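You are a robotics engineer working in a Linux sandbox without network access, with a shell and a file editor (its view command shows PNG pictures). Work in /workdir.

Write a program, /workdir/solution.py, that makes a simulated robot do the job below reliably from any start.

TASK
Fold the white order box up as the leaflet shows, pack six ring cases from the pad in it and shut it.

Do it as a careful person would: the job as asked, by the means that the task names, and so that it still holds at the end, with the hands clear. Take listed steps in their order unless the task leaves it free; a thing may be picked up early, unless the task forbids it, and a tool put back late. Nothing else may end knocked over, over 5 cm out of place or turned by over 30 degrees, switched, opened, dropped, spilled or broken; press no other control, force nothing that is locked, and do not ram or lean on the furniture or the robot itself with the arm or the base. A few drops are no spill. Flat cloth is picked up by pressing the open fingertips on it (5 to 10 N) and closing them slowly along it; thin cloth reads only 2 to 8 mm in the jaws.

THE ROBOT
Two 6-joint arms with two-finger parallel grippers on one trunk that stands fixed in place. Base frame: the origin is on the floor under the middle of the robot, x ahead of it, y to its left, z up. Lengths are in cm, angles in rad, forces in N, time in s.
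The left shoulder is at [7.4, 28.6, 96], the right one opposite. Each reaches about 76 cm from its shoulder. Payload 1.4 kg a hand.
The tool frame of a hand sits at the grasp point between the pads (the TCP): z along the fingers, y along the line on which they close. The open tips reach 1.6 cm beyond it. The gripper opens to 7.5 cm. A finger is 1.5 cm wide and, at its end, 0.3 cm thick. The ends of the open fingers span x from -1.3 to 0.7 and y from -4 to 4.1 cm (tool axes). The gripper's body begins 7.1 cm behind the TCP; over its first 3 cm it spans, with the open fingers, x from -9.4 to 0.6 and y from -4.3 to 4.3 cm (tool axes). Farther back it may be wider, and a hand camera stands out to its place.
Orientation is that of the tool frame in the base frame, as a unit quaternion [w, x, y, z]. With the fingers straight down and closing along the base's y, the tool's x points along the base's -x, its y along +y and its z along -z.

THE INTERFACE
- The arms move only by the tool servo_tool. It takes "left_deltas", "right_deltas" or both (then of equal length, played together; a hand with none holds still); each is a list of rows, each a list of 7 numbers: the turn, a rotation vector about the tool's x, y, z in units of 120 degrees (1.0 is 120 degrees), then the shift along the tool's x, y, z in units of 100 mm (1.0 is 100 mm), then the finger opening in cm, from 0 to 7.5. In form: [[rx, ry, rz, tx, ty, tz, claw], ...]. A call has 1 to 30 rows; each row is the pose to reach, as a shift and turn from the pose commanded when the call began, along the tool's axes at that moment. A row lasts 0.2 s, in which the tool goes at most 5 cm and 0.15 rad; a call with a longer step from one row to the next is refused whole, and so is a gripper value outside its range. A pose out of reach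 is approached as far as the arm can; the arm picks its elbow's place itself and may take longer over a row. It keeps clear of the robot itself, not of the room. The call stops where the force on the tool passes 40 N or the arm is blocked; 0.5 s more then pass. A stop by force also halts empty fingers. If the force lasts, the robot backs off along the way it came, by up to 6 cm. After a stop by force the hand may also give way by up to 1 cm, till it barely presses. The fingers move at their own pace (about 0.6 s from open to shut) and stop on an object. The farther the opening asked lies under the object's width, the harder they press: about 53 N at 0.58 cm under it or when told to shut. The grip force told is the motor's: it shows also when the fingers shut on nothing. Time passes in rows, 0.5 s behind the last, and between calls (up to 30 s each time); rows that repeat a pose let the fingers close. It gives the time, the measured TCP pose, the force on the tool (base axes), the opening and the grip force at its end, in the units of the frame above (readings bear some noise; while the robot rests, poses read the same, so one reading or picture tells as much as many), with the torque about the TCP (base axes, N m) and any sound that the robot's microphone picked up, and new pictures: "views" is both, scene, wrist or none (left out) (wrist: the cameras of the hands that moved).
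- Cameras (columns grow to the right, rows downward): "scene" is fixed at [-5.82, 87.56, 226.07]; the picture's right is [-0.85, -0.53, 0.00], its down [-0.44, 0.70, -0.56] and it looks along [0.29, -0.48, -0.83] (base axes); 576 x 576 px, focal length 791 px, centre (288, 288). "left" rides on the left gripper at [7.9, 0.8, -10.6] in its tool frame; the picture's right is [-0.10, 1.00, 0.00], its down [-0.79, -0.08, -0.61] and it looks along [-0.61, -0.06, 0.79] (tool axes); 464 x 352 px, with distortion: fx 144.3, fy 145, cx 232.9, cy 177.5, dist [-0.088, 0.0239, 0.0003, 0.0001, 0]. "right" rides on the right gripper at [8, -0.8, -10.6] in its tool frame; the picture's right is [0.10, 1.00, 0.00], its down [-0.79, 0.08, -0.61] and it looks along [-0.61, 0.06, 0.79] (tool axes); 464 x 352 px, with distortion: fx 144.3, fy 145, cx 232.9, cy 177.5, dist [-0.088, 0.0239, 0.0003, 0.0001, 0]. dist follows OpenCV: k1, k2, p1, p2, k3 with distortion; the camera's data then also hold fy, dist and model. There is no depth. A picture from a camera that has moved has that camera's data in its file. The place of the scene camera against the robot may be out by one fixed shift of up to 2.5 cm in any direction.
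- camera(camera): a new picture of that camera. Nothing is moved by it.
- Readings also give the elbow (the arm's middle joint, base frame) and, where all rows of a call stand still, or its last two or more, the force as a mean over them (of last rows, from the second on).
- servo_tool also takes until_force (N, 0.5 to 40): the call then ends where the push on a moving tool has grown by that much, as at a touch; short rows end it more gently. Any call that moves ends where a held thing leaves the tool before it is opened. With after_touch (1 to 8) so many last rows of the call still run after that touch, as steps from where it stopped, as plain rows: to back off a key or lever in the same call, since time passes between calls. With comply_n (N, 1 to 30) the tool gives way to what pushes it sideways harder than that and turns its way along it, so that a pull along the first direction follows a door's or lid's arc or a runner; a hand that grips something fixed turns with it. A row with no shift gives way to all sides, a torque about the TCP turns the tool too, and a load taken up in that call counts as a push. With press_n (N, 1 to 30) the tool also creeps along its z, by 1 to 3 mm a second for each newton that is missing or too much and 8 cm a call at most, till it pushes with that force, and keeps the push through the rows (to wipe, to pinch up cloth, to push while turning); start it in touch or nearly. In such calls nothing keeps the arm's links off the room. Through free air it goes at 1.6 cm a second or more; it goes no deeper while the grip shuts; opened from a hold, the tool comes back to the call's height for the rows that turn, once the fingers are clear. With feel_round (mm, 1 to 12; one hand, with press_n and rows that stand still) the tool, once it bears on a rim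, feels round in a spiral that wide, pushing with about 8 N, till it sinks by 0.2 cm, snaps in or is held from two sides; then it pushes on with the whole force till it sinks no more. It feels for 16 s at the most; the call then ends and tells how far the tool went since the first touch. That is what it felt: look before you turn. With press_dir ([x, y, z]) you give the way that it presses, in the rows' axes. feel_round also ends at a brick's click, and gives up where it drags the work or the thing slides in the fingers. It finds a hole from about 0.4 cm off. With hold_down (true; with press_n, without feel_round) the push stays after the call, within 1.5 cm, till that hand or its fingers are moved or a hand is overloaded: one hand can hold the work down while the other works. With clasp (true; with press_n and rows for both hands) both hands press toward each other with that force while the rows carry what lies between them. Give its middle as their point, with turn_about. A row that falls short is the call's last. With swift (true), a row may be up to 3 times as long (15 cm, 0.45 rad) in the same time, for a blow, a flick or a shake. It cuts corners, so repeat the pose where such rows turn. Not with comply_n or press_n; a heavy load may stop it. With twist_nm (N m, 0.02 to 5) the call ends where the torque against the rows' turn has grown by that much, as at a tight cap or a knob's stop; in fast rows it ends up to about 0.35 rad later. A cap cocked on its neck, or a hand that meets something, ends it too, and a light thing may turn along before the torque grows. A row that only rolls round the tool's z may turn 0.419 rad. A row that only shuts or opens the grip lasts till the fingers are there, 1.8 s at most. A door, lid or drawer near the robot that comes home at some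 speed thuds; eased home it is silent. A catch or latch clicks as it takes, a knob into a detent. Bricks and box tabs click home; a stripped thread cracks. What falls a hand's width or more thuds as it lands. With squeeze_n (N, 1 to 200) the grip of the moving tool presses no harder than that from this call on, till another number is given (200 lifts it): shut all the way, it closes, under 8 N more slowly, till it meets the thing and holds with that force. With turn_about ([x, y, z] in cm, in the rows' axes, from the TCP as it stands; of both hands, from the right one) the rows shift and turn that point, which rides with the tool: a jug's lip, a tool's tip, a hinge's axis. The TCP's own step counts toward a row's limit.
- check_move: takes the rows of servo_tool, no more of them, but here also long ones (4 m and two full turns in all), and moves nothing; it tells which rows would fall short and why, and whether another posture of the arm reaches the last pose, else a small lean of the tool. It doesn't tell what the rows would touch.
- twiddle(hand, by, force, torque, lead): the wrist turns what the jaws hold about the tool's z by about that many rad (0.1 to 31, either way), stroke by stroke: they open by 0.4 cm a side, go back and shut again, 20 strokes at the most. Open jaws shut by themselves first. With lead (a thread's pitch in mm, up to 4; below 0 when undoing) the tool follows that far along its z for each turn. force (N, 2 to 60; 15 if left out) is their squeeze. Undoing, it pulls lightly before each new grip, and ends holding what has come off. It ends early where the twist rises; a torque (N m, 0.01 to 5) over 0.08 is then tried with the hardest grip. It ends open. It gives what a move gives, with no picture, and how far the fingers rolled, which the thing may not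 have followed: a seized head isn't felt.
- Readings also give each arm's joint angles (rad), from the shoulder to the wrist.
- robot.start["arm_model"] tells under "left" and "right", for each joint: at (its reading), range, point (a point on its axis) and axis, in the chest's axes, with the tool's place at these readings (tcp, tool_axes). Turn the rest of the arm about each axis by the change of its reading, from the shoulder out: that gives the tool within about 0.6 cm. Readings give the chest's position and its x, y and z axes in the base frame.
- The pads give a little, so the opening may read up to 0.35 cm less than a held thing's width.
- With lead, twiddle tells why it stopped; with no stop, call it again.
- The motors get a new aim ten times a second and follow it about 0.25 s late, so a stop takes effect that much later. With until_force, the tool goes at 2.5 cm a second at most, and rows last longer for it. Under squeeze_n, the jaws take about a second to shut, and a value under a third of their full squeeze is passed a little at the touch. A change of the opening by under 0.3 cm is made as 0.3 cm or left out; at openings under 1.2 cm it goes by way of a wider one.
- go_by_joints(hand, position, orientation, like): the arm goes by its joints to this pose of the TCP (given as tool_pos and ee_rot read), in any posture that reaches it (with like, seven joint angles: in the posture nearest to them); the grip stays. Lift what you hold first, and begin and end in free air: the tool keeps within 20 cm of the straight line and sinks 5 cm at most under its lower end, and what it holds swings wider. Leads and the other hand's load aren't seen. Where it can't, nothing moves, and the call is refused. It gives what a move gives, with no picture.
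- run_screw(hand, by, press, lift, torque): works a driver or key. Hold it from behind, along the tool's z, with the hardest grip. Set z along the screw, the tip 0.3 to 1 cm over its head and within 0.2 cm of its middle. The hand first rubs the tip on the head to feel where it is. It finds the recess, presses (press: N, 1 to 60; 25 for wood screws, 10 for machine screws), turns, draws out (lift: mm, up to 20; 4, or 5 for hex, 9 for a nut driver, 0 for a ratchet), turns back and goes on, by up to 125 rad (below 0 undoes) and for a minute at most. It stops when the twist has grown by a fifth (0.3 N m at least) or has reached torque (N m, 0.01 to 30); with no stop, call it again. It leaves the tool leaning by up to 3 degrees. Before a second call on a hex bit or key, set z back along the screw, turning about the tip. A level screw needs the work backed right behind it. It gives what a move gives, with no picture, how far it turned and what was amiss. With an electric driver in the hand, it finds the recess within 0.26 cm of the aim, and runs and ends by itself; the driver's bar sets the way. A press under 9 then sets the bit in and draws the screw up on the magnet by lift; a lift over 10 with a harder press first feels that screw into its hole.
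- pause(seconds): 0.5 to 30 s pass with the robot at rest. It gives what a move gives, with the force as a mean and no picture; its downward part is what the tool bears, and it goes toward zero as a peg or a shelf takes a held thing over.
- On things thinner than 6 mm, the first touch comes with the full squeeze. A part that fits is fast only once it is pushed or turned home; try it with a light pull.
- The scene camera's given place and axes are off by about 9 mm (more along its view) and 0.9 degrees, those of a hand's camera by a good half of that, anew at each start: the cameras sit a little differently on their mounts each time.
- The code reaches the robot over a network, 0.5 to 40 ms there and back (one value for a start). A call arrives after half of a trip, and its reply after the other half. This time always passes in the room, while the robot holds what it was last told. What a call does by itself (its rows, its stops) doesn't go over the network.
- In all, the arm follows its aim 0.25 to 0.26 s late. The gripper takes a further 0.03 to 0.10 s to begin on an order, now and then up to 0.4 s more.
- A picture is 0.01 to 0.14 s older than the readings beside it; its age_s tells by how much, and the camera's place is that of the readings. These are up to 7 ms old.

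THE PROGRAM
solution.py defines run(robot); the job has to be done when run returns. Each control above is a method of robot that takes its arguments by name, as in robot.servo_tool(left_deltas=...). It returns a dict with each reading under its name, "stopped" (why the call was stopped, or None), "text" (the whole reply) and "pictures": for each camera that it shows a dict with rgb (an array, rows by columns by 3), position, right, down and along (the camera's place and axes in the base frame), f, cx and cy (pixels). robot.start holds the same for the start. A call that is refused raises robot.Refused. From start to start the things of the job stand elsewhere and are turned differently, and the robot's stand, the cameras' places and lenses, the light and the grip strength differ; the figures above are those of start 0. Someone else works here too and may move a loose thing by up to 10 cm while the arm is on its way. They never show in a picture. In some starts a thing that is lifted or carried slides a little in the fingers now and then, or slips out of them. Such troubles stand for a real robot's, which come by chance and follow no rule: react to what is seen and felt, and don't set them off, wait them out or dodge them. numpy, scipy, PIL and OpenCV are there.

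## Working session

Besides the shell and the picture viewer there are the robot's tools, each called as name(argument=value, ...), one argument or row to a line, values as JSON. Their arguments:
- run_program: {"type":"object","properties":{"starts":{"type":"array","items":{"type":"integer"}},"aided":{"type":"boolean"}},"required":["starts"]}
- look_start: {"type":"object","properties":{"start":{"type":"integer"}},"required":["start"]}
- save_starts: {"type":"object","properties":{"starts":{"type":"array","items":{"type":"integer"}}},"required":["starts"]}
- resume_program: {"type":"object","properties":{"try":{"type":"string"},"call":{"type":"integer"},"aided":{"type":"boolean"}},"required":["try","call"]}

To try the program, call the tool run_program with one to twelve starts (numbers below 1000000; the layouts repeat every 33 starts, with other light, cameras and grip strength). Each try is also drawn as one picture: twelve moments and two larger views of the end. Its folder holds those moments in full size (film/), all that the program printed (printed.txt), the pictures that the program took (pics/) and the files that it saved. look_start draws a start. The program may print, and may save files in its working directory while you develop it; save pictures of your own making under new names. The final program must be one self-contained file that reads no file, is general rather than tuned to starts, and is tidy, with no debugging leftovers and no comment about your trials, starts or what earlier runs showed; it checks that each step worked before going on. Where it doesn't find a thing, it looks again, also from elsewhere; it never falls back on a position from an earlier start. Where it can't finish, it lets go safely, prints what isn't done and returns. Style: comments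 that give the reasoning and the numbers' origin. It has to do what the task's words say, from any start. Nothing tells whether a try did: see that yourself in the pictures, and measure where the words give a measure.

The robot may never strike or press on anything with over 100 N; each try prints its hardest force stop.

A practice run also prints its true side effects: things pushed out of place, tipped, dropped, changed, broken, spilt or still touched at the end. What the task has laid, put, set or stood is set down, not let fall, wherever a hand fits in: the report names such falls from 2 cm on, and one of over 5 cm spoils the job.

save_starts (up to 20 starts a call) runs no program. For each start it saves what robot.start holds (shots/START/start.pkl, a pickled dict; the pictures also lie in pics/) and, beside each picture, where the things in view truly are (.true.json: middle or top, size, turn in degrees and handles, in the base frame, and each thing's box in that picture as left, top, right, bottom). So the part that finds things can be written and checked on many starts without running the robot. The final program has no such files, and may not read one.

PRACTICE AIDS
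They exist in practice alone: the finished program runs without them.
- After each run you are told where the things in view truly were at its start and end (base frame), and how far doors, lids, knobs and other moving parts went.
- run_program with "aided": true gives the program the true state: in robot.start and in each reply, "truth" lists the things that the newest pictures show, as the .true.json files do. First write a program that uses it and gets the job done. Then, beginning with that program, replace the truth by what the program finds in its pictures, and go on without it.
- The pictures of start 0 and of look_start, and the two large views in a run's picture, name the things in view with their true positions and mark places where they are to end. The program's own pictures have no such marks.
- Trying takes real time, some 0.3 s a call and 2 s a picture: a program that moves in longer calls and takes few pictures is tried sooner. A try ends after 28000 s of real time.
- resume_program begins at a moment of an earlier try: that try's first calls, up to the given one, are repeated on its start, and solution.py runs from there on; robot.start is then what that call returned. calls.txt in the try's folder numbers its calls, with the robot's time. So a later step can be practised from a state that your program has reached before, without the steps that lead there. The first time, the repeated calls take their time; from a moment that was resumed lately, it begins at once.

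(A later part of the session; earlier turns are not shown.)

View /workdir/tmp/a.png

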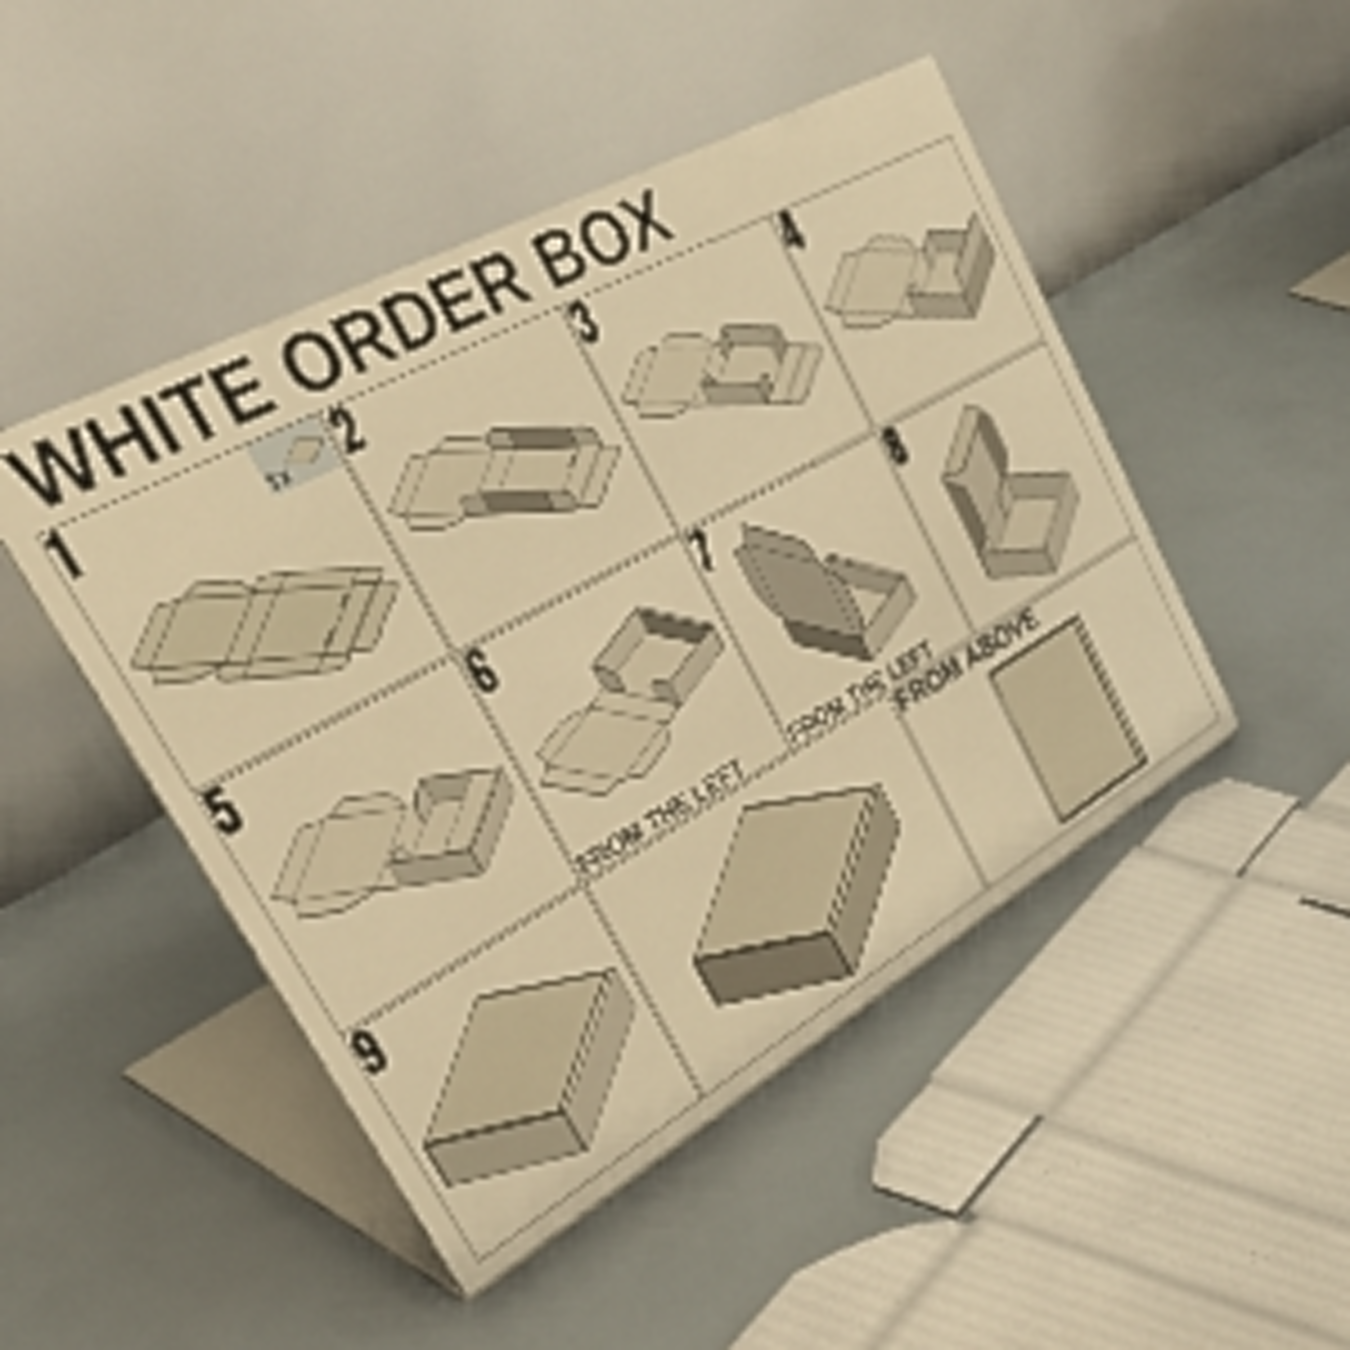

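View /workdir/tmp/b.png

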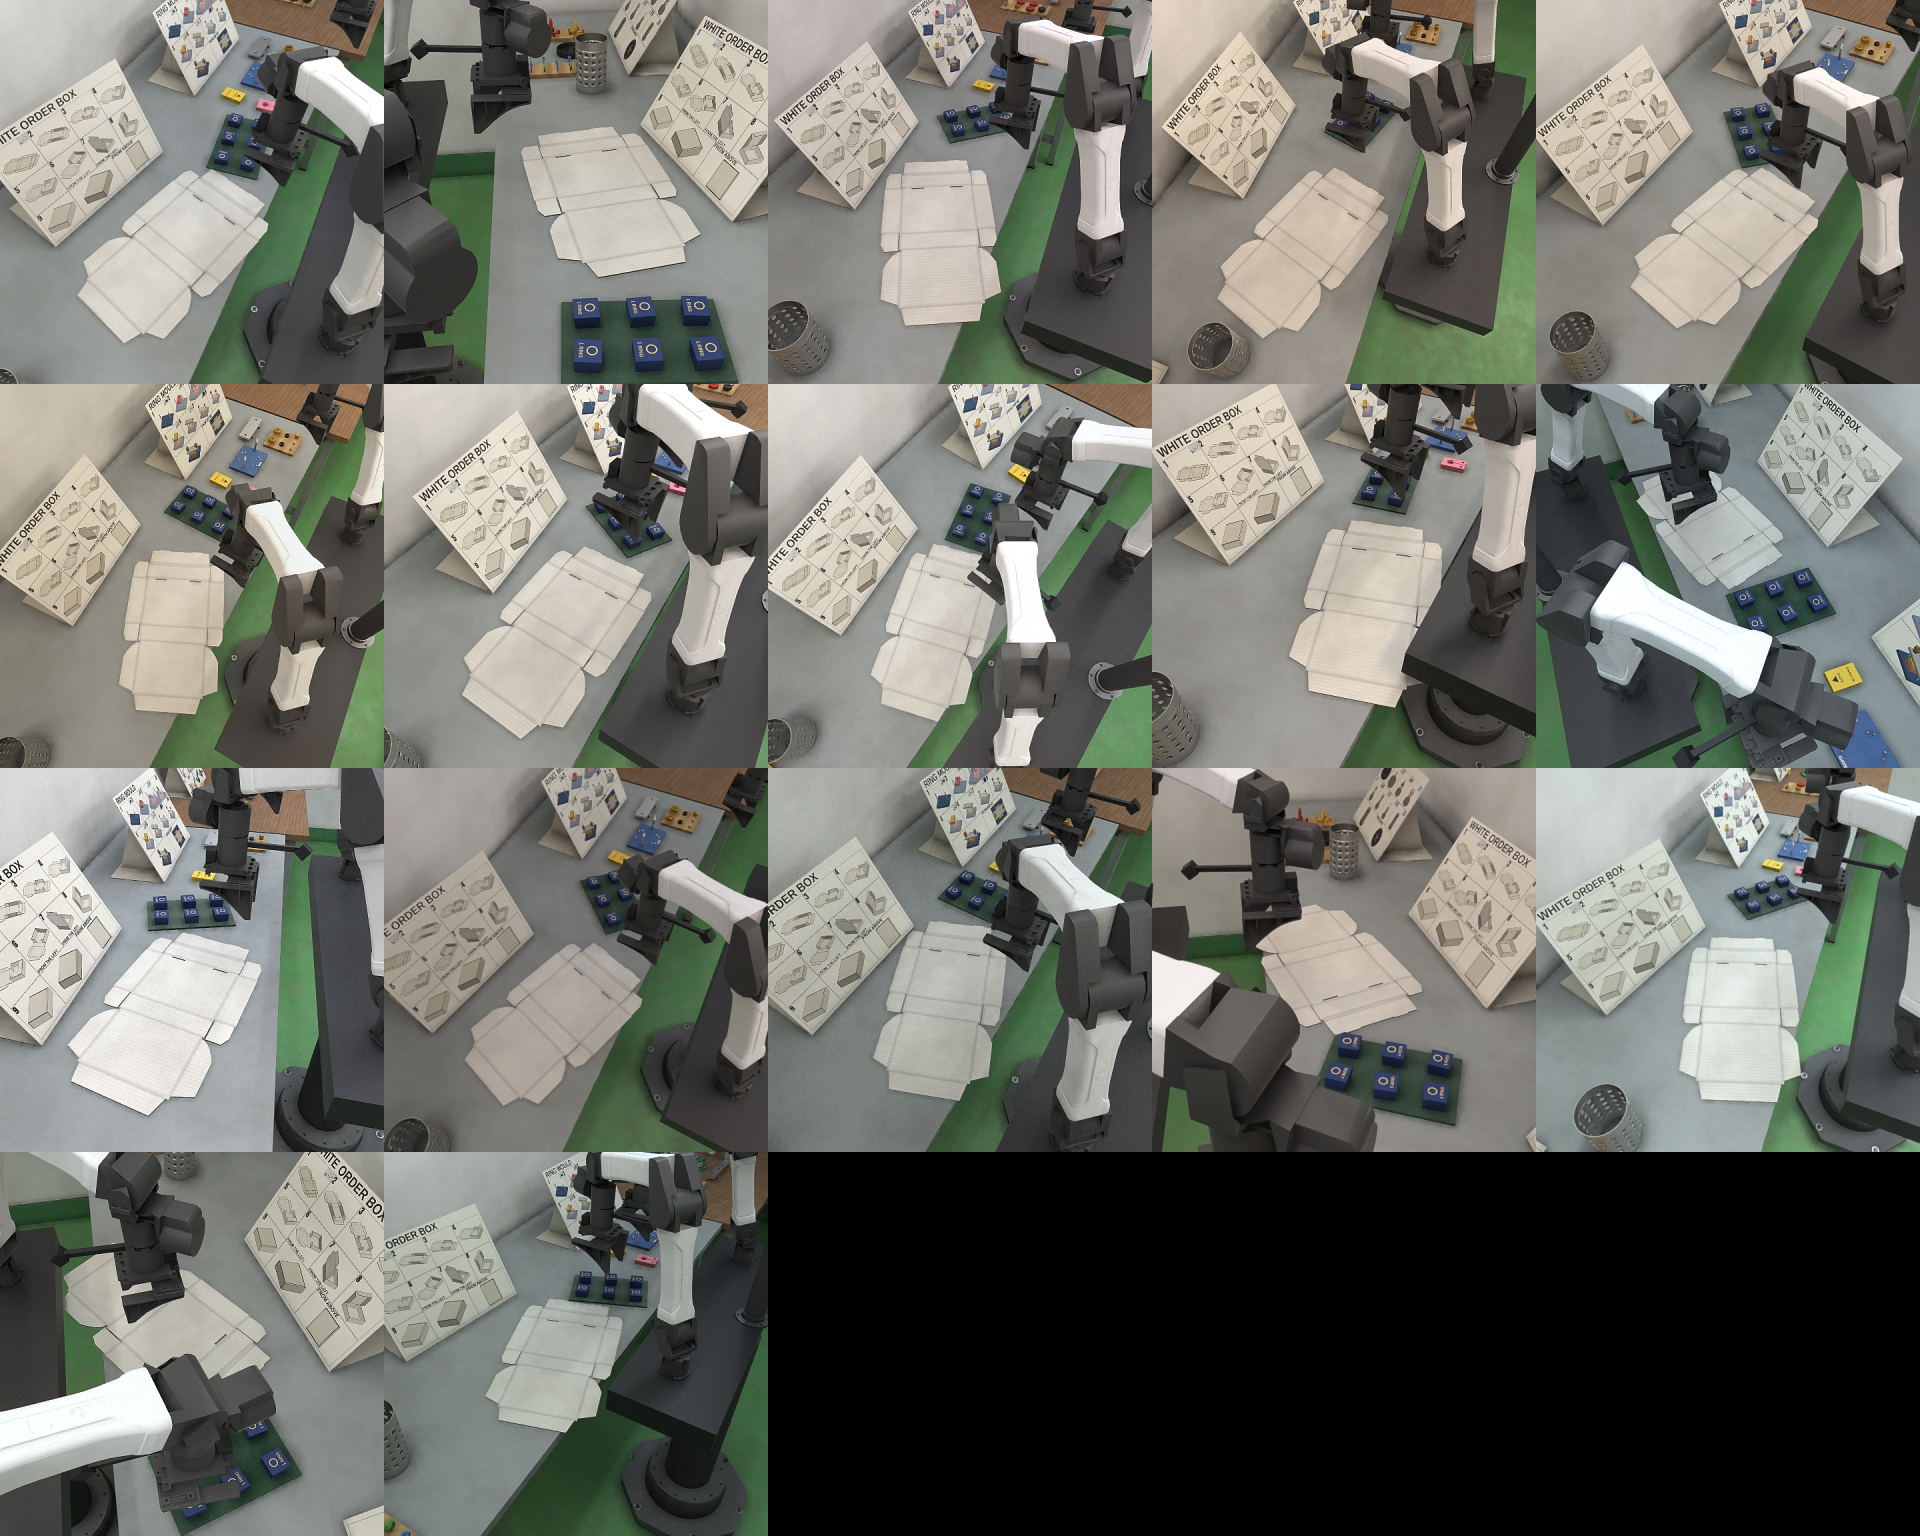

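```bash
cd /workdir
cat > xlib.py <<'E'
import numpy as np, cv2, pickle, time
from scipy.spatial.transform import Rotation as Rot
np.set_printoptions(precision=2, suppress=True, linewidth=200)
def q2R(q): return Rot.from_quat([q[1],q[2],q[3],q[0]]).as_matrix()
def R2q(R):
    q=Rot.from_matrix(R).as_quat(); return [float(q[3]),float(q[0]),float(q[1]),float(q[2])]
def unit(v):
    v=np.asarray(v,float); return v/np.linalg.norm(v)
def frame(z,y=None,x=None):
    z=unit(z)
    if y is not None:
        y=np.asarray(y,float); y=unit(y-z*(y@z)); x=np.cross(y,z)
    else:
        x=np.asarray(x,float); x=unit(x-z*(x@z)); y=np.cross(z,x)
    return np.column_stack([x,y,z])
def Rz(a): return Rot.from_euler('z',a,degrees=True).as_matrix()
def Rx(a): return Rot.from_euler('x',a,degrees=True).as_matrix()
def Ry(a): return Rot.from_euler('y',a,degrees=True).as_matrix()
DOWN=np.diag([-1.,1,-1])
class X:
    def __init__(s,robot):
        s.r=robot; s.last=robot.start
        s.cmd={h:(np.array(s.last[h+'_tool_pos']),q2R(s.last[h+'_ee_rot'])) for h in('left','right')}
        s.claw={h:min(7.5,s.last[h+'_gripper_width']) for h in('left','right')}
    def pose(s,h): return np.array(s.last[h+'_tool_pos']),q2R(s.last[h+'_ee_rot'])
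    def rows(s,h,path,n=None):
        p0,R0=s.cmd[h]; out=[]
        for p,R,c in path:
            out.append(list(Rot.from_matrix(R0.T@R).as_rotvec()/np.radians(120))+list(R0.T@(p-p0)/10)+[c])
        return [[float(v) for v in r] for r in out]
    def line(s,h,p,R=None,c=None,step=3.0,ang=0.12,n=None):
        p0,R0=s.cmd[h]; R=R0 if R is None else R; c=s.claw[h] if c is None else c; p=np.asarray(p,float)
        rv=Rot.from_matrix(R0.T@R).as_rotvec()
        n=n or int(max(1,np.ceil(np.linalg.norm(p-p0)/step),np.ceil(np.linalg.norm(rv)/ang)))
        return [(p0+(p-p0)*k/n,R0@Rot.from_rotvec(rv*k/n).as_matrix(),c) for k in range(1,n+1)]
    def play(s,paths,**kw):
        n=max(len(p) for p in paths.values())
        for i in range(0,n,30):
            a={}
            for h,p in paths.items():
                seg=(p+[p[-1]]*(n-len(p)))[i:i+30]
                a[h+'_deltas']=s.rows(h,seg); 
                s._n=getattr(s,'_n',{}); s._n[h]=seg[-1]
            k=dict(kw)
            if i+30<n: k.pop('views',None)
            s.last=s.r.servo_tool(**a,**k)
            for h in paths:
                s.cmd[h]=s._n[h][:2]; s.claw[h]=s._n[h][2]
            if s.last['stopped']:
                print('STOP',s.last['stopped']); break
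        return s.last
    def move(s,h,p,R=None,c=None,step=3.0,ang=0.12,**kw):
        return s.play({h:s.line(h,p,R,c,step,ang)},**kw)
    def show(s,h,tag=''):
        p,R=s.pose(h); pc,Rc=s.cmd[h]
        print(tag,h,'t',s.last['t'],'p',p,'err',p-pc,'rot',np.degrees(Rot.from_matrix(R@Rc.T).as_rotvec()),'F',s.last[h+'_ft_force'],'w',s.last[h+'_gripper_width'],'q',s.last[h+'_joint angles'])
E
cat > exp1.py <<'E'
def run(robot):
    x=X(robot)
    # look at each other's gripper
    r=x.play({'left':x.line('left',[35,8,98],Rz(-90)@DOWN@Ry(25)), 'right':x.line('right',[35,-8,102],DOWN)},views='both')
    print(r['text']); print(r.keys())
    x.show('left');x.show('right')
    r=x.move('right',[35,-8,102],Rz(90)@DOWN,views='both'); x.show('right')
    r=x.move('right',[35,-8,102],Rz(90)@DOWN,c=0,views='both'); x.show('right')
    r=x.move('right',[35,-8,102],DOWN,c=0,views='both'); x.show('right')
    print(robot.check_move(right_deltas=[[0,0,0,-5,0,0,0]])['text'])
    r=x.move('left',[42,20,100],DOWN,views='both'); x.show('left')
    r=x.move('left',[60,25,100],DOWN@Ry(-40),views='both'); x.show('left')
    print(r['text'])
    print(r.get('truth'))
E
cat xlib.py exp1.py > solution.py
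```

```text
(no output)
```

run_program(
  starts=[0],
  aided=true,
)

```text
start 0: the program ran to its end; ended at 12 s after 7 calls; force stops 0; side effects: none; picture: runs/003_start0/film.png
truly, at the start (base frame, cm): white order box middle [51.7, 14.9, 75.1], turned 22.0 degrees; ring case middle [52.5, -34.9, 76.9], turned 126.0 degrees; white order box inside top [51.6, 15.0, 75.3], turned 22.0 degrees; ring case middle [59.1, -29.5, 76.9], turned 134.0 degrees; ring case middle [65.6, -24.1, 76.9], turned 132.0 degrees; ring case middle [60.5, -17.9, 76.9], turned 125.0 degrees; ring case middle [47.4, -28.7, 76.9], turned 133.0 degrees; ring case middle [54.0, -23.3, 76.9], turned 130.0 degrees; white order box left side middle [40.0, 10.2, 75.1], turned to 0.0 degrees (shut 90.0, open 0.0); white order box left back ear middle [36.0, 20.0, 75.1], turned to 0.0 degrees (shut 90.0, open 0.0); white order box left front ear middle [44.0, 0.2, 75.1], turned to -0.0 degrees (shut 90.0, open 0.0); white order box left lid wing middle [33.1, 30.1, 75.1], turned to 0.0 degrees (shut 90.0, open 0.0); white order box front wall middle [55.6, 5.0, 75.1], turned to -0.0 degrees (shut 90.0, open 0.0); white order box back wall middle [47.7, 24.7, 75.1], turned to -0.0 degrees (shut 90.0, open 0.0); pink mould half middle [47.5, -45.0, 75.8], turned -84.0 degrees; white order box wall top middle [56.7, 2.4, 75.1], turned to 0.0 degrees (shut 90.0, open 0.0)
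truly, at the end (base frame, cm): white order box middle [51.7, 14.9, 75.1], turned 22.0 degrees; ring case middle [52.5, -34.9, 76.9], turned 126.0 degrees; white order box inside top [51.6, 15.0, 75.3], turned 22.0 degrees; ring case middle [59.1, -29.5, 76.9], turned 134.0 degrees; ring case middle [65.6, -24.1, 76.9], turned 132.0 degrees; ring case middle [60.5, -17.9, 76.9], turned 125.0 degrees; ring case middle [47.4, -28.7, 76.9], turned 133.0 degrees; ring case middle [54.0, -23.3, 76.9], turned 130.0 degrees; white order box left lid wing middle [33.1, 30.1, 75.1], turned to 0.0 degrees (shut 90.0, open 0.0); white order box lid flap middle [40.3, 43.1, 75.1], turned to 0.0 degrees (shut 90.0, open 0.0); white order box left back ear middle [36.0, 20.0, 75.1], turned to 0.0 degrees (shut 90.0, open 0.0); white order box lid middle [43.9, 34.1, 75.1], turned to -0.0 degrees (shut 90.0, open 0.0); white order box back wall middle [47.7, 24.7, 75.1], turned to -0.0 degrees (shut 90.0, open 0.0); white order box left front ear middle [44.0, 0.2, 75.1], turned to -0.0 degrees (shut 90.0, open 0.0); white order box left side middle [40.0, 10.2, 75.1], turned to 0.0 degrees (shut 90.0, open 0.0); white order box right lid wing middle [54.5, 38.7, 75.1], turned to 0.0 degrees (shut 90.0, open 0.0)
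truly, parts that move: white order box left side turns from 90 (shut) to 0 (open) degrees: 0 at the start, 0 to 0 on the way, 0 at the end; white order box left back ear turns from 90 (shut) to 0 (open) degrees: 0 at the start, 0 to 0 on the way, 0 at the end; white order box left front ear turns from 90 (shut) to 0 (open) degrees: -0 at the start, -0 to -0 on the way, -0 at the end; white order box left lid wing turns from 90 (shut) to 0 (open) degrees: 0 at the start, 0 to 0 on the way, 0 at the end; white order box front wall turns from 90 (shut) to 0 (open) degrees: -0 at the start, -0 to -0 on the way, -0 at the end; white order box back wall turns from 90 (shut) to 0 (open) degrees: -0 at the start, -0 to -0 on the way, -0 at the end; white order box wall top turns from 90 (shut) to 0 (open) degrees: 0 at the start, 0 to 0 on the way, 0 at the end; white order box inner wall turns from 90 (shut) to 0 (open) degrees: 0 at the start, 0 to 0 on the way, 0 at the end
, 'centre': [52.5, -34.9, 76.9], 'size': [4.0, 4.0, 2.6], 'yaw': 126.0, 'tilt': 0, 'foot_top_z': [75.6, 78.2]}, {'name': 'white order box inside', 'top': [51.6, 15.0, 75.3], 'size': [17.6, 12.6], 'yaw': 22.0}, {'name': 'ring case', 'centre': [59.1, -29.5, 76.9], 'size': [4.0, 4.0, 2.6], 'yaw': 134.0, 'tilt': 0, 'foot_top_z': [75.6, 78.2]}, {'name': 'ring case', 'centre': [65.6, -24.1, 76.9], 'size': [4.0, 4.0, 2.6], 'yaw': 132.0, 'tilt': 0, 'foot_top_z': [75.6, 78.2]}, {'name': 'ring case', 'centre': [60.5, -17.9, 76.9], 'size': [4.0, 4.0, 2.6], 'yaw': 125.0, 'tilt': 0, 'foot_top_z': [75.6, 78.2]}, {'name': 'ring case', 'centre': [47.4, -28.7, 76.9], 'size': [4.0, 4.0, 2.6], 'yaw': 133.0, 'tilt': 0, 'foot_top_z': [75.6, 78.2]}, {'name': 'ring case', 'centre': [54.0, -23.3, 76.9], 'size': [4.0, 4.0, 2.6],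 'yaw': 130.0, 'tilt': 0, 'foot_top_z': [75.6, 78.2]}, {'name': 'white order box left lid wing', 'centre': [33.1, 30.1, 75.1], 'handles': [[31.3, 30.6, 75.1]], 'moves': 'turns', 'axis': [-0.37, 0.93, 0.0], 'pivot': [34.9, 30.5, 75.1], 'now': 0.0, 'shut_open': [90.0, 0.0]}, {'name': 'white order box lid flap', 'centre': [40.3, 43.1, 75.1], 'handles': [[39.8, 44.3, 75.1]], 'moves': 'turns', 'axis': [0.93, 0.37, 0.0], 'pivot': [41.1, 41.2, 75.1], 'now': 0.0, 'shut_open': [90.0, 0.0]}, {'name': 'white order box left back ear', 'centre': [36.0, 20.0, 75.1], 'handles': [[36.2, 22.3, 75.1]], 'moves': 'turns', 'axis': [0.93, 0.37, 0.0], 'pivot': [37.0, 17.4, 75.1], 'now': 0.0, 'shut_open': [90.0, 0.0]}, {'name': 'white order box lid', 'centre': [43.9, 34.1, 75.1], 'moves': 'turns', 'axis': [0.93, 0.37, 0.0], 'pivot': [46.8, 27.0, 75.1], 'now': -0.0, 'shut_open': [90.0, 0.0]}, {'name': 'white order box back wall', 'centre': [47.7, 24.7, 75.1], 'moves': 'turns', 'axis': [0.93, 0.37, 0.0], 'pivot': [48.6, 22.5, 75.1], 'now': -0.0, 'shut_open': [90.0, 0.0]}, {'name': 'white order box left front ear', 'centre': [44.0, 0.2, 75.1], 'handles': [[45.8, -1.5, 75.1]], 'moves': 'turns', 'axis': [-0.93, -0.37, 0.0], 'pivot': [42.8, 2.9, 75.1], 'now': -0.0, 'shut_open': [90.0, 0.0]}, {'name': 'white order box left side', 'centre': [40.0, 10.2, 75.1], 'moves': 'turns', 'axis': [-0.37, 0.93, 0.0], 'pivot': [42.3, 11.1, 75.1], 'now': 0.0, 'shut_open': [90.0, 0.0]}, {'name': 'white order box right lid wing', 'centre': [54.5, 38.7, 75.1], 'handles': [[55.4, 40.3, 75.1]], 'moves': 'turns', 'axis': [0.37, -0.93, 0.0], 'pivot': [52.9, 37.7, 75.1], 'now': 0.0, 'shut_open': [90.0, 0.0]}]
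```

```bash
cd /workdir/runs/003_start0; ls -R . | head -60; cut -c1-400 printed.txt; cat calls.txt | cut -c1-200
```

```text
.:
calls.txt
film
film.png
pics
printed.txt
solution.py

./film:
00_0s.png
01_2s.png
02_2s.png
03_3s.png
04_4s.png
05_4s.png
06_7s.png
07_7s.png
08_11s.png
09_12s.png
10_12s.png
11_12s.png

./pics:
000_left.json
000_left.png
000_right.json
000_right.png
000_scene.json
000_scene.png
001_left.json
001_left.png
001_right.json
001_right.png
001_scene.json
001_scene.png
002_right.json
002_right.png
002_scene.json
002_scene.png
003_right.json
003_right.png
003_scene.json
003_scene.png
004_right.json
004_right.png
004_scene.json
004_scene.png
006_left.json
006_left.png
006_scene.json
006_scene.png
007_left.json
007_left.png
007_scene.json
007_scene.png
t: 1.6
left_tool_pos: [30.66, 3.63, 96.39]
left_ee_rot: [-0.012, 0.23, 0.973, 0.023]
left_ft_force: [-0.5, -0.8, -0.5]
left_ft_torque: [-0.22, -0.19, 0.05]
left_gripper_width: 7.51
left_grasp_force: 0.1
left_joint angles: [0.792, 0.567, 0.0, 1.166, 1.454, 1.599, 0.33]
left_elbow: [17.4, 18.51, 118.3]
left hand out of reach, approached as far as the arm can: row 5 (row 5: joint 4 at its end (1 is at the shoulder); short by 0.5 cm and 0.087 rad)
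right_tool_pos: [33.59, -13.86, 101.93]
right_ee_rot: [0.002, -0.001, 1.0, 0.008]
right_ft_force: [0.8, -0.2, 0.9]
right_ft_torque: [0.0, -0.02, 0.02]
right_gripper_width: 7.51
right_grasp_force: 0.1
right_joint angles: [0.461, 0.344, 0.0, 1.264, 1.525, 1.559, 0.459]
right_elbow: [15.8, -25.11, 120.9]
left joints allow a turn about the tool's z of: [0.175, -1.745]
right joints allow a turn about the tool's z of: [1.571, 0.0]
chest position: [-0.0, -0.0, 95.99]
chest axes: [[1.0, 0.0, 0.0], [0.0, 1.0, 0.0], [0.0, 0.0, 1.0]]
dict_keys(['stopped', 'text', 't', 'left_tool_pos', 'left_ee_rot', 'left_ft_force', 'left_ft_torque', 'left_gripper_width', 'left_grasp_force', 'left_joint angles', 'left_elbow', 'left hand out of reach, approached as far as the arm can', 'right_tool_pos', 'right_ee_rot', 'right_ft_force', 'right_ft_torque', 'right_gripper_width', 'right_grasp_force', 'right_joint angles', 'right_elbow', "left joi
 left t 1.6 p [30.66  3.63 96.39] err [-4.34 -4.37 -1.61] rot [-19.4  -14.71  62.01] F [-0.5, -0.8, -0.5] w 7.51 q [0.792, 0.567, 0.0, 1.166, 1.454, 1.599, 0.33]
 right t 1.6 p [ 33.59 -13.86 101.93] err [-1.41 -5.86 -0.07] rot [ 0.92 -0.23  0.11] F [0.8, -0.2, 0.9] w 7.51 q [0.461, 0.344, 0.0, 1.264, 1.525, 1.559, 0.459]
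 right t 2.7 p [ 33.62 -13.94 101.84] err [-1.38 -5.94 -0.16] rot [  0.53  -0.   -78.64] F [-1.3, -0.1, -1.1] w 7.51 q [0.485, 0.36, 0.0, 1.244, 1.529, 1.567, 0.288]
 right t 3.9 p [ 33.64 -13.97 101.84] err [-1.36 -5.97 -0.16] rot [  0.61   0.09 -78.52] F [0.2, -0.4, -0.6] w 0.0 q [0.485, 0.358, 0.0, 1.244, 1.529, 1.567, 0.284]
 right t 7.2 p [ 33.76 -13.82 101.64] err [-1.24 -5.82 -0.36] rot [  0.12   0.12 -77.66] F [2.7, 1.7, 2.1] w 0.0 q [0.391, 0.154, 0.0, 1.515, 1.471, 1.567, 1.747]
right hand would fall short: row 1 (row 1: joint 4 at its end (1 is at the shoulder); short by 22.0 cm and 0.0 rad; no clear posture reaches the last pose from here; it does with the tool turned by [-0.279, -0.436, 0.0] rad about the base axes)
 left t 10.6 p [22.03 16.69 95.19] err [-19.97  -3.31  -4.81] rot [-14.5  -13.53  61.13] F [0.6, -1.4, 0.8] w 7.51 q [0.55, -0.578, 0.0, 2.382, 1.018, 1.655, 1.613]
 left t 12.5 p [26.42 34.7  94.93] err [-33.58   9.7   -5.07] rot [-15.27 -13.4   61.02] F [0.1, -1.5, 1.2] w 7.51 q [0.016, -0.838, 0.0, 2.595, 0.723, 2.093, 1.033]
t: 12.5
left_tool_pos: [26.42, 34.7, 94.93]
left_ee_rot: [0.394, -0.518, 0.758, 0.054]
left_ft_force: [0.1, -1.5, 1.2]
left_ft_torque: [-0.02, 0.08, 0.02]
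left_gripper_width: 7.51
left_grasp_force: 0.1
left_joint angles: [0.016, -0.838, 0.0, 2.595, 0.723, 2.093, 1.033]
left_elbow: [-11.61, 30.29, 113.69]
right_tool_pos: [33.72, -13.81, 101.64]
right_ee_rot: [-0.001, 0.627, 0.779, 0.002]
right_ft_force: [0.1, 1.0, 0.1]
right_ft_torque: [0.0, -0.01, 0.01]
right_gripper_width: 0.0
right_grasp_force: 40.8
right_joint angles: [0.393, 0.152, 0.0, 1.518, 1.47, 1.567, 1.749]
right_elbow: [11.5, -27.71, 122.11]
left joints allow a turn about the tool's z of: [0.524, -1.047]
chest position: [-0.0, -0.0, 95.99]
chest axes: [[1.0, 0.0, 0.0], [0.0, 1.0, 0.0], [0.0, 0.0, 1.0]]
[{'name': 'white order box', 'centre': [51.7, 14.9, 75.1], 'size': [20.3, 16.3, 0.3], 'yaw': 22.0, 'tilt': 0, 'foot_top_z': [75.0, 75.3]}, {'name': 'ring case', 'centre': [52.5, -34.9, 76.9], 'size': [4.0, 4.0, 2.6], 'yaw': 126.0, 'tilt': 0, 'foot_top_z': [75.6, 78.2]}, {'name': 'white order box inside', 'top': [51.6, 15.0, 75.3], 'size': [17.6, 12.6], 'yaw': 22.0}, {'name': 'ring case', 'centre':
1 1.6 s servo_tool
2 2.7 s servo_tool
3 3.9 s servo_tool
4 7.2 s servo_tool
5 7.2 s check_move
6 10.6 s servo_tool
7 12.5 s servo_tool
```

View /workdir/runs/003_start0/film.png

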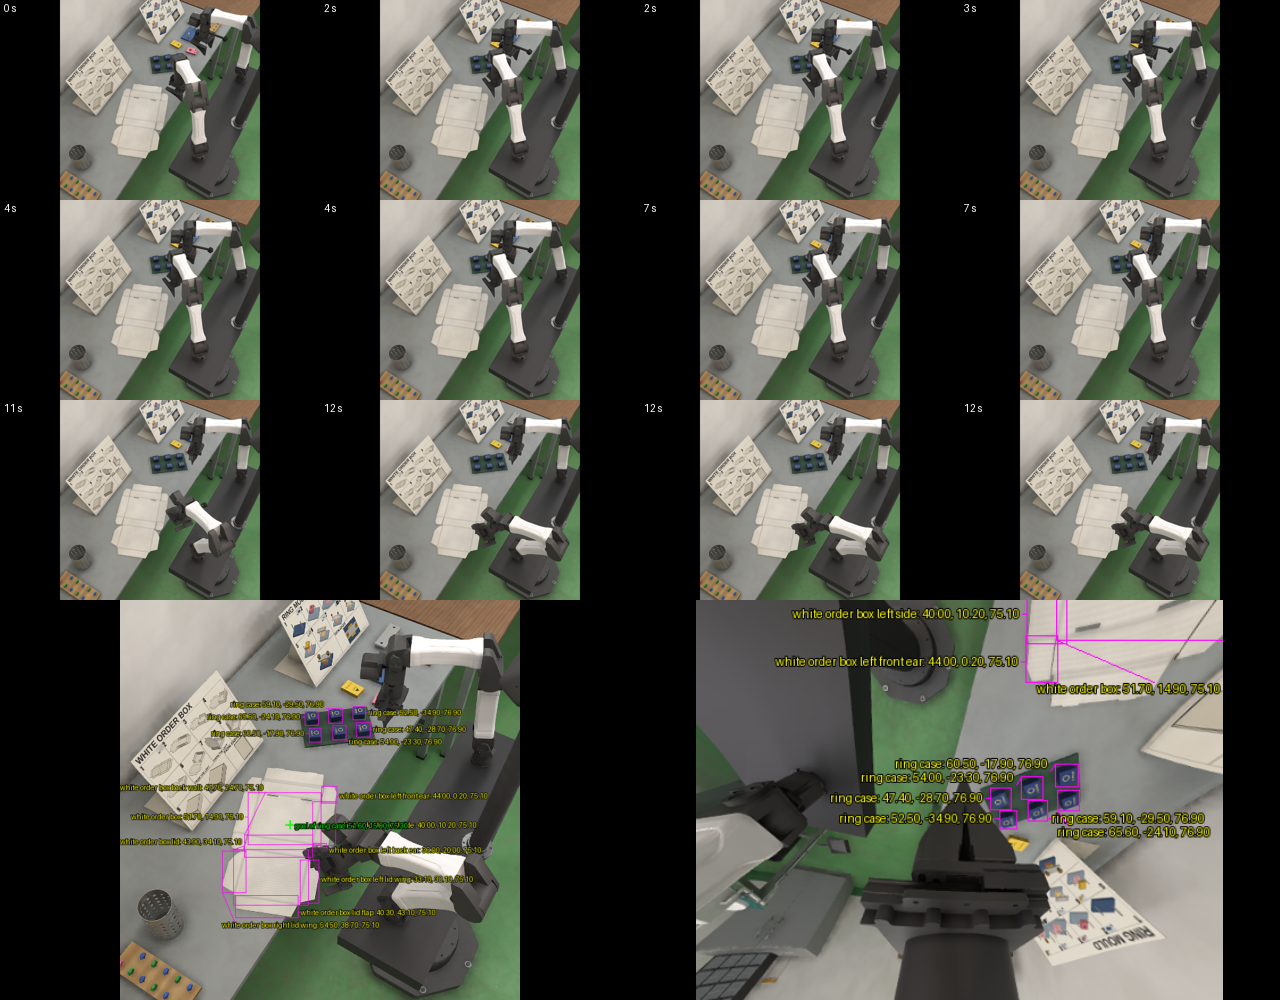

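```bash
cd /workdir; cat > tools.py <<'E'
import json,pickle,numpy as np,cv2
np.set_printoptions(precision=2, suppress=True, linewidth=200)
def truth(i):
    T=[]
    for c in ['scene','left','right']:
        for t in json.load(open(f'/workdir/shots/{i}/pics/000_{c}.true.json'))['things']:
            if not any(u['name']==t['name'] and u.get('centre')==t.get('centre') for u in T): T.append(t)
    return T
def start(i): return pickle.load(open(f'/workdir/shots/{i}/start.pkl','rb'))
def loadpic(path):
    d=json.load(open(path.replace('.png','.json')))
    d={k:(np.array(v) if isinstance(v,list) else v) for k,v in d.items()}
    d['rgb']=cv2.imread(path)[:,:,::-1].copy(); return d
def proj(pic,P):
    R=np.array([pic['right'],pic['down'],pic['along']]); q=(P-pic['position'])@R.T
    x=q[...,0]/q[...,2]; y=q[...,1]/q[...,2]
    if 'dist' in pic:
        k1,k2,p1,p2,k3=pic['dist']; r2=x*x+y*y; s=1+k1*r2+k2*r2**2+k3*r2**3
        x,y=x*s+2*p1*x*y+p2*(r2+2*x*x), y*s+p1*(r2+2*y*y)+2*p2*x*y
    return np.stack([pic['f']*x+pic['cx'],pic.get('fy',pic['f'])*y+pic['cy']],-1)
E
python3 - <<'E'
from tools import *
S=20
xs=np.arange(-18,18,1/S); ys=np.arange(36,-22,-1/S)
X,Y=np.meshgrid(xs,ys)
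acc=[];ref=None
for i in [2,4,5,13,14,3,26,30,32,19,20,12,9,1,11,16,18,22]:
    b=[t for t in truth(i) if t['name']=='white order box'][0]
    a=np.radians(b['yaw']); pic=start(i)['pictures']['scene']
    P=np.stack([b['centre'][0]+X*np.cos(a)-Y*np.sin(a),b['centre'][1]+X*np.sin(a)+Y*np.cos(a),X*0+75.3],-1)
    uv=proj(pic,P).astype(np.float32)
    g=cv2.remap(pic['rgb'][:,:,0].astype(np.float32),uv[...,0]-.5,uv[...,1]-.5,cv2.INTER_CUBIC)
    g/=np.median(g[(abs(X)<8)&(abs(Y)<5)])
    g=np.clip(g,0.5,1.1)
    if ref is None: ref=g; W=np.eye(2,3,dtype=np.float32)
    else:
        W=np.eye(2,3,dtype=np.float32)
        for sg in (15,5,2):
            _,W=cv2.findTransformECC(cv2.GaussianBlur(ref,(0,0),sg),cv2.GaussianBlur(g,(0,0),sg),W,cv2.MOTION_AFFINE,(3,40,1e-5))
    acc.append((cv2.warpAffine(g,W,g.shape[::-1],flags=cv2.INTER_LINEAR+cv2.WARP_INVERSE_MAP),W))
Wm=np.mean([w for _,w in acc],0); print(Wm)
m=np.median([g for g,_ in acc],0).astype(np.float32)
m=cv2.warpAffine(m,Wm,m.shape[::-1])
np.save('tmp/tpl.npy',m)
im=cv2.cvtColor(np.clip((m-.5)/.6*255,0,255).astype(np.uint8),cv2.COLOR_GRAY2BGR)
for x in range(-15,16,5):
    cv2.line(im,((x+18)*S,0),((x+18)*S,2000),(0,0,255),1); cv2.putText(im,str(x),((x+18)*S+2,12),0,.45,(0,255,255),1)
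for y in range(-20,36,5):
    cv2.line(im,(0,(36-y)*S),(2000,(36-y)*S),(0,0,255),1); cv2.putText(im,str(y),(0,(36-y)*S-2),0,.45,(0,255,255),1)
cv2.imwrite('tmp/a.png',im)
E
```

```text
[[  1.01  -0.   -19.94]
 [ -0.     1.   -13.59]]
```

View /workdir/tmp/a.png

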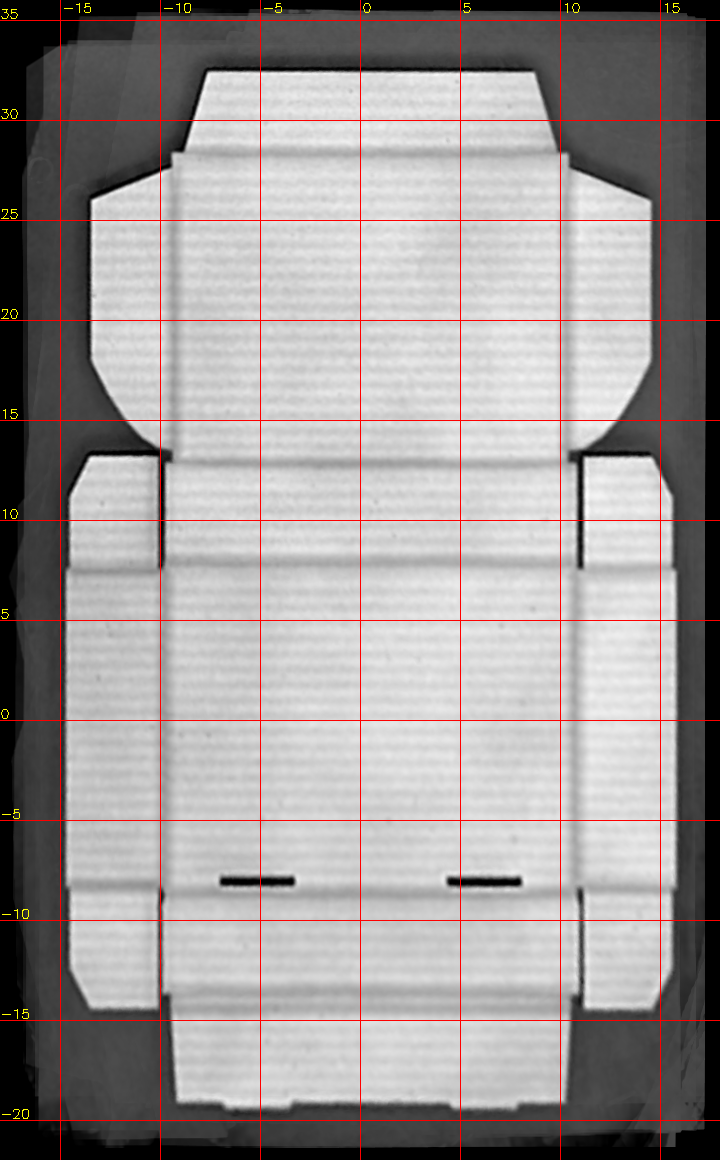

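```bash
cd /workdir
cat >> xlib.py <<'E'
QLO=np.array([-2.583,-1.536,0.035,-1.536,0.035,-2.059]); QHI=np.array([3.019,2.059,3.054,1.536,3.107,2.059])
def ik(h,p,R):
    sg=1 if h=='right' else -1
    W=p-4.4*R[:,0]-16.64*R[:,2]-np.array([6,-30*sg,96.])
    az=np.arctan2(W[1],W[0]); er=np.array([np.cos(az),np.sin(az),0]); et=np.array([-er[1],er[0],0])
    z=R[:,2]; ph=np.arctan2(z@er,z[2])%(2*np.pi)
    d=er*np.sin(ph)+np.array([0,0,1.])*np.cos(ph)
    P=W-7.4*d; r=P@er-2.0; hgt=P[2]; D=np.hypot(r,hgt); a,b=26.4,25.23
    c=(D*D-a*a-b*b)/(2*a*b)
    if abs(c)>1: return None
    e=np.arccos(c); q2=np.arctan2(r,hgt)-np.arctan2(b*np.sin(e),a+b*np.cos(e)); q4=e+0.2402; q5=ph-q2-q4
    lat=np.arcsin(np.clip(z@et,-1,1)); q6=np.pi/2+sg*lat*Q6S
    n=np.cross(d,et)
    x0=-n if n@er*0+1 else n
    x0=np.cross(et,d); y0=np.cross(z,x0)
    q7=sg*np.arctan2(R[:,0]@y0,R[:,0]@x0)
    return np.array([sg*az,q2,q4,q5,q6,q7])
Q6S=-1
def margin(h,p,R):
    q=ik(h,np.asarray(p,float),R)
    if q is None: return -1
    return min((q-QLO).min(),(QHI-q).min(),q[2]-0.45)
E
python3 - <<'E'
from xlib import *
for h,p,qq,q in [('left',[30.66,3.63,96.39],[-0.012,0.23,0.973,0.023],[0.792,0.567,1.166,1.454,1.599,0.33]),('left',[26.42,34.7,94.93],[0.394,-0.518,0.758,0.054],[0.016,-0.838,2.595,0.723,2.093,1.033]),('right',[33.72,-13.81,101.64],[-0.001,0.627,0.779,0.002],[0.393,0.152,1.518,1.47,1.567,1.749]),('right',[33.59,-13.86,101.93],[0.002,-0.001,1.0,0.008],[0.461,0.344,1.264,1.525,1.559,0.459])]:
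    print(ik(h,np.array(p),q2R(qq)).round(3).tolist(),q)
E
```

```text
[0.792, 0.567, 1.166, 1.454, 1.597, 0.328] [0.792, 0.567, 1.166, 1.454, 1.599, 0.33]
[0.015, -0.839, 2.595, 0.723, 2.092, 1.031] [0.016, -0.838, 2.595, 0.723, 2.093, 1.033]
[0.391, 0.152, 1.517, 1.47, 1.567, 1.747] [0.393, 0.152, 1.518, 1.47, 1.567, 1.749]
[0.462, 0.343, 1.264, 1.524, 1.558, 0.46] [0.461, 0.344, 1.264, 1.525, 1.559, 0.459]
```

```bash
cd /workdir; python3 - <<'E'
s=open('xlib.py').read()
s=s.replace("""            if s.last['stopped']:
                print('STOP',s.last['stopped']); break
""","""            short=[l for l in s.last['text'].split('\\n') if 'out of reach' in l]
            if s.last['stopped'] or short:
                print('STOP',s.last['stopped'],short)
                for h in paths: s.cmd[h]=s.pose(h)
                break
""")
s=s.replace("""        n=max(len(p) for p in paths.values())
""","""        n=max(len(p) for p in paths.values())
        for h,p in paths.items():
            m=min(margin(h,a,b) for a,b,_ in p)
            if m<0: print('WARNING margin',h,m)
""")
open('xlib.py','w').write(s)
E
cat > exp2.py <<'E'
def run(robot):
    x=X(robot)
    b=[t for t in robot.start['truth'] if t['name']=='white order box'][0]
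    B=Rz(b['yaw']); o=np.array(b['centre'][:2]+[75.])
    W=lambda *p:o+B@np.array(p,float)
    x.move('left',W(-5,5,18),B@DOWN,views='both'); x.show('left')
    x.move('left',W(-5,5,8),B@DOWN,views='wrist'); x.show('left')
    x.move('left',W(-5,5,4),B@DOWN,views='wrist'); x.show('left')
    x.move('right',W(-5,-22,14),Rz(70)@DOWN@Ry(-5),views='both'); x.show('right')
    x.move('left',W(-5,0,6),B@Rz(-90)@DOWN,views='both'); x.show('left'); robot.camera(camera='right')
    x.move('left',W(-5,0,6),B@Rz(-90)@DOWN,c=0,views='both'); x.show('left'); robot.camera(camera='right')
    x.move('left',W(-5,0,6),B@DOWN,views='both'); x.show('left'); robot.camera(camera='right')
    x.move('left',W(-5,0,6),B@Rz(60)@DOWN,views='both'); x.show('left'); robot.camera(camera='right')
    x.move('left',W(5,0,6),B@DOWN@Ry(-25),views='both'); x.show('left'); robot.camera(camera='right')
    x.move('left',W(-5,0,6),B@DOWN,views='wrist'); x.show('left')
    for z in (4,3,2.5,2,1.5,1,0.5,0):
        x.move('left',W(-5,0,z),B@DOWN); x.show('left')
    r=x.move('left',W(-5,0,0),B@DOWN,views='both'); robot.camera(camera='right')
    x.move('left',W(-5,0,6),B@DOWN); x.show('left')
    r=x.move('left',W(-5,0,0),B@DOWN,step=0.3,until_force=3); x.show('left'); print(r['text'])
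    r=x.move('left',x.cmd['left'][0]); x.show('left')
    x.move('left',W(-5,0,6),B@DOWN); x.show('left')
E
cat xlib.py exp2.py > solution.py
```

```text
(no output)
```

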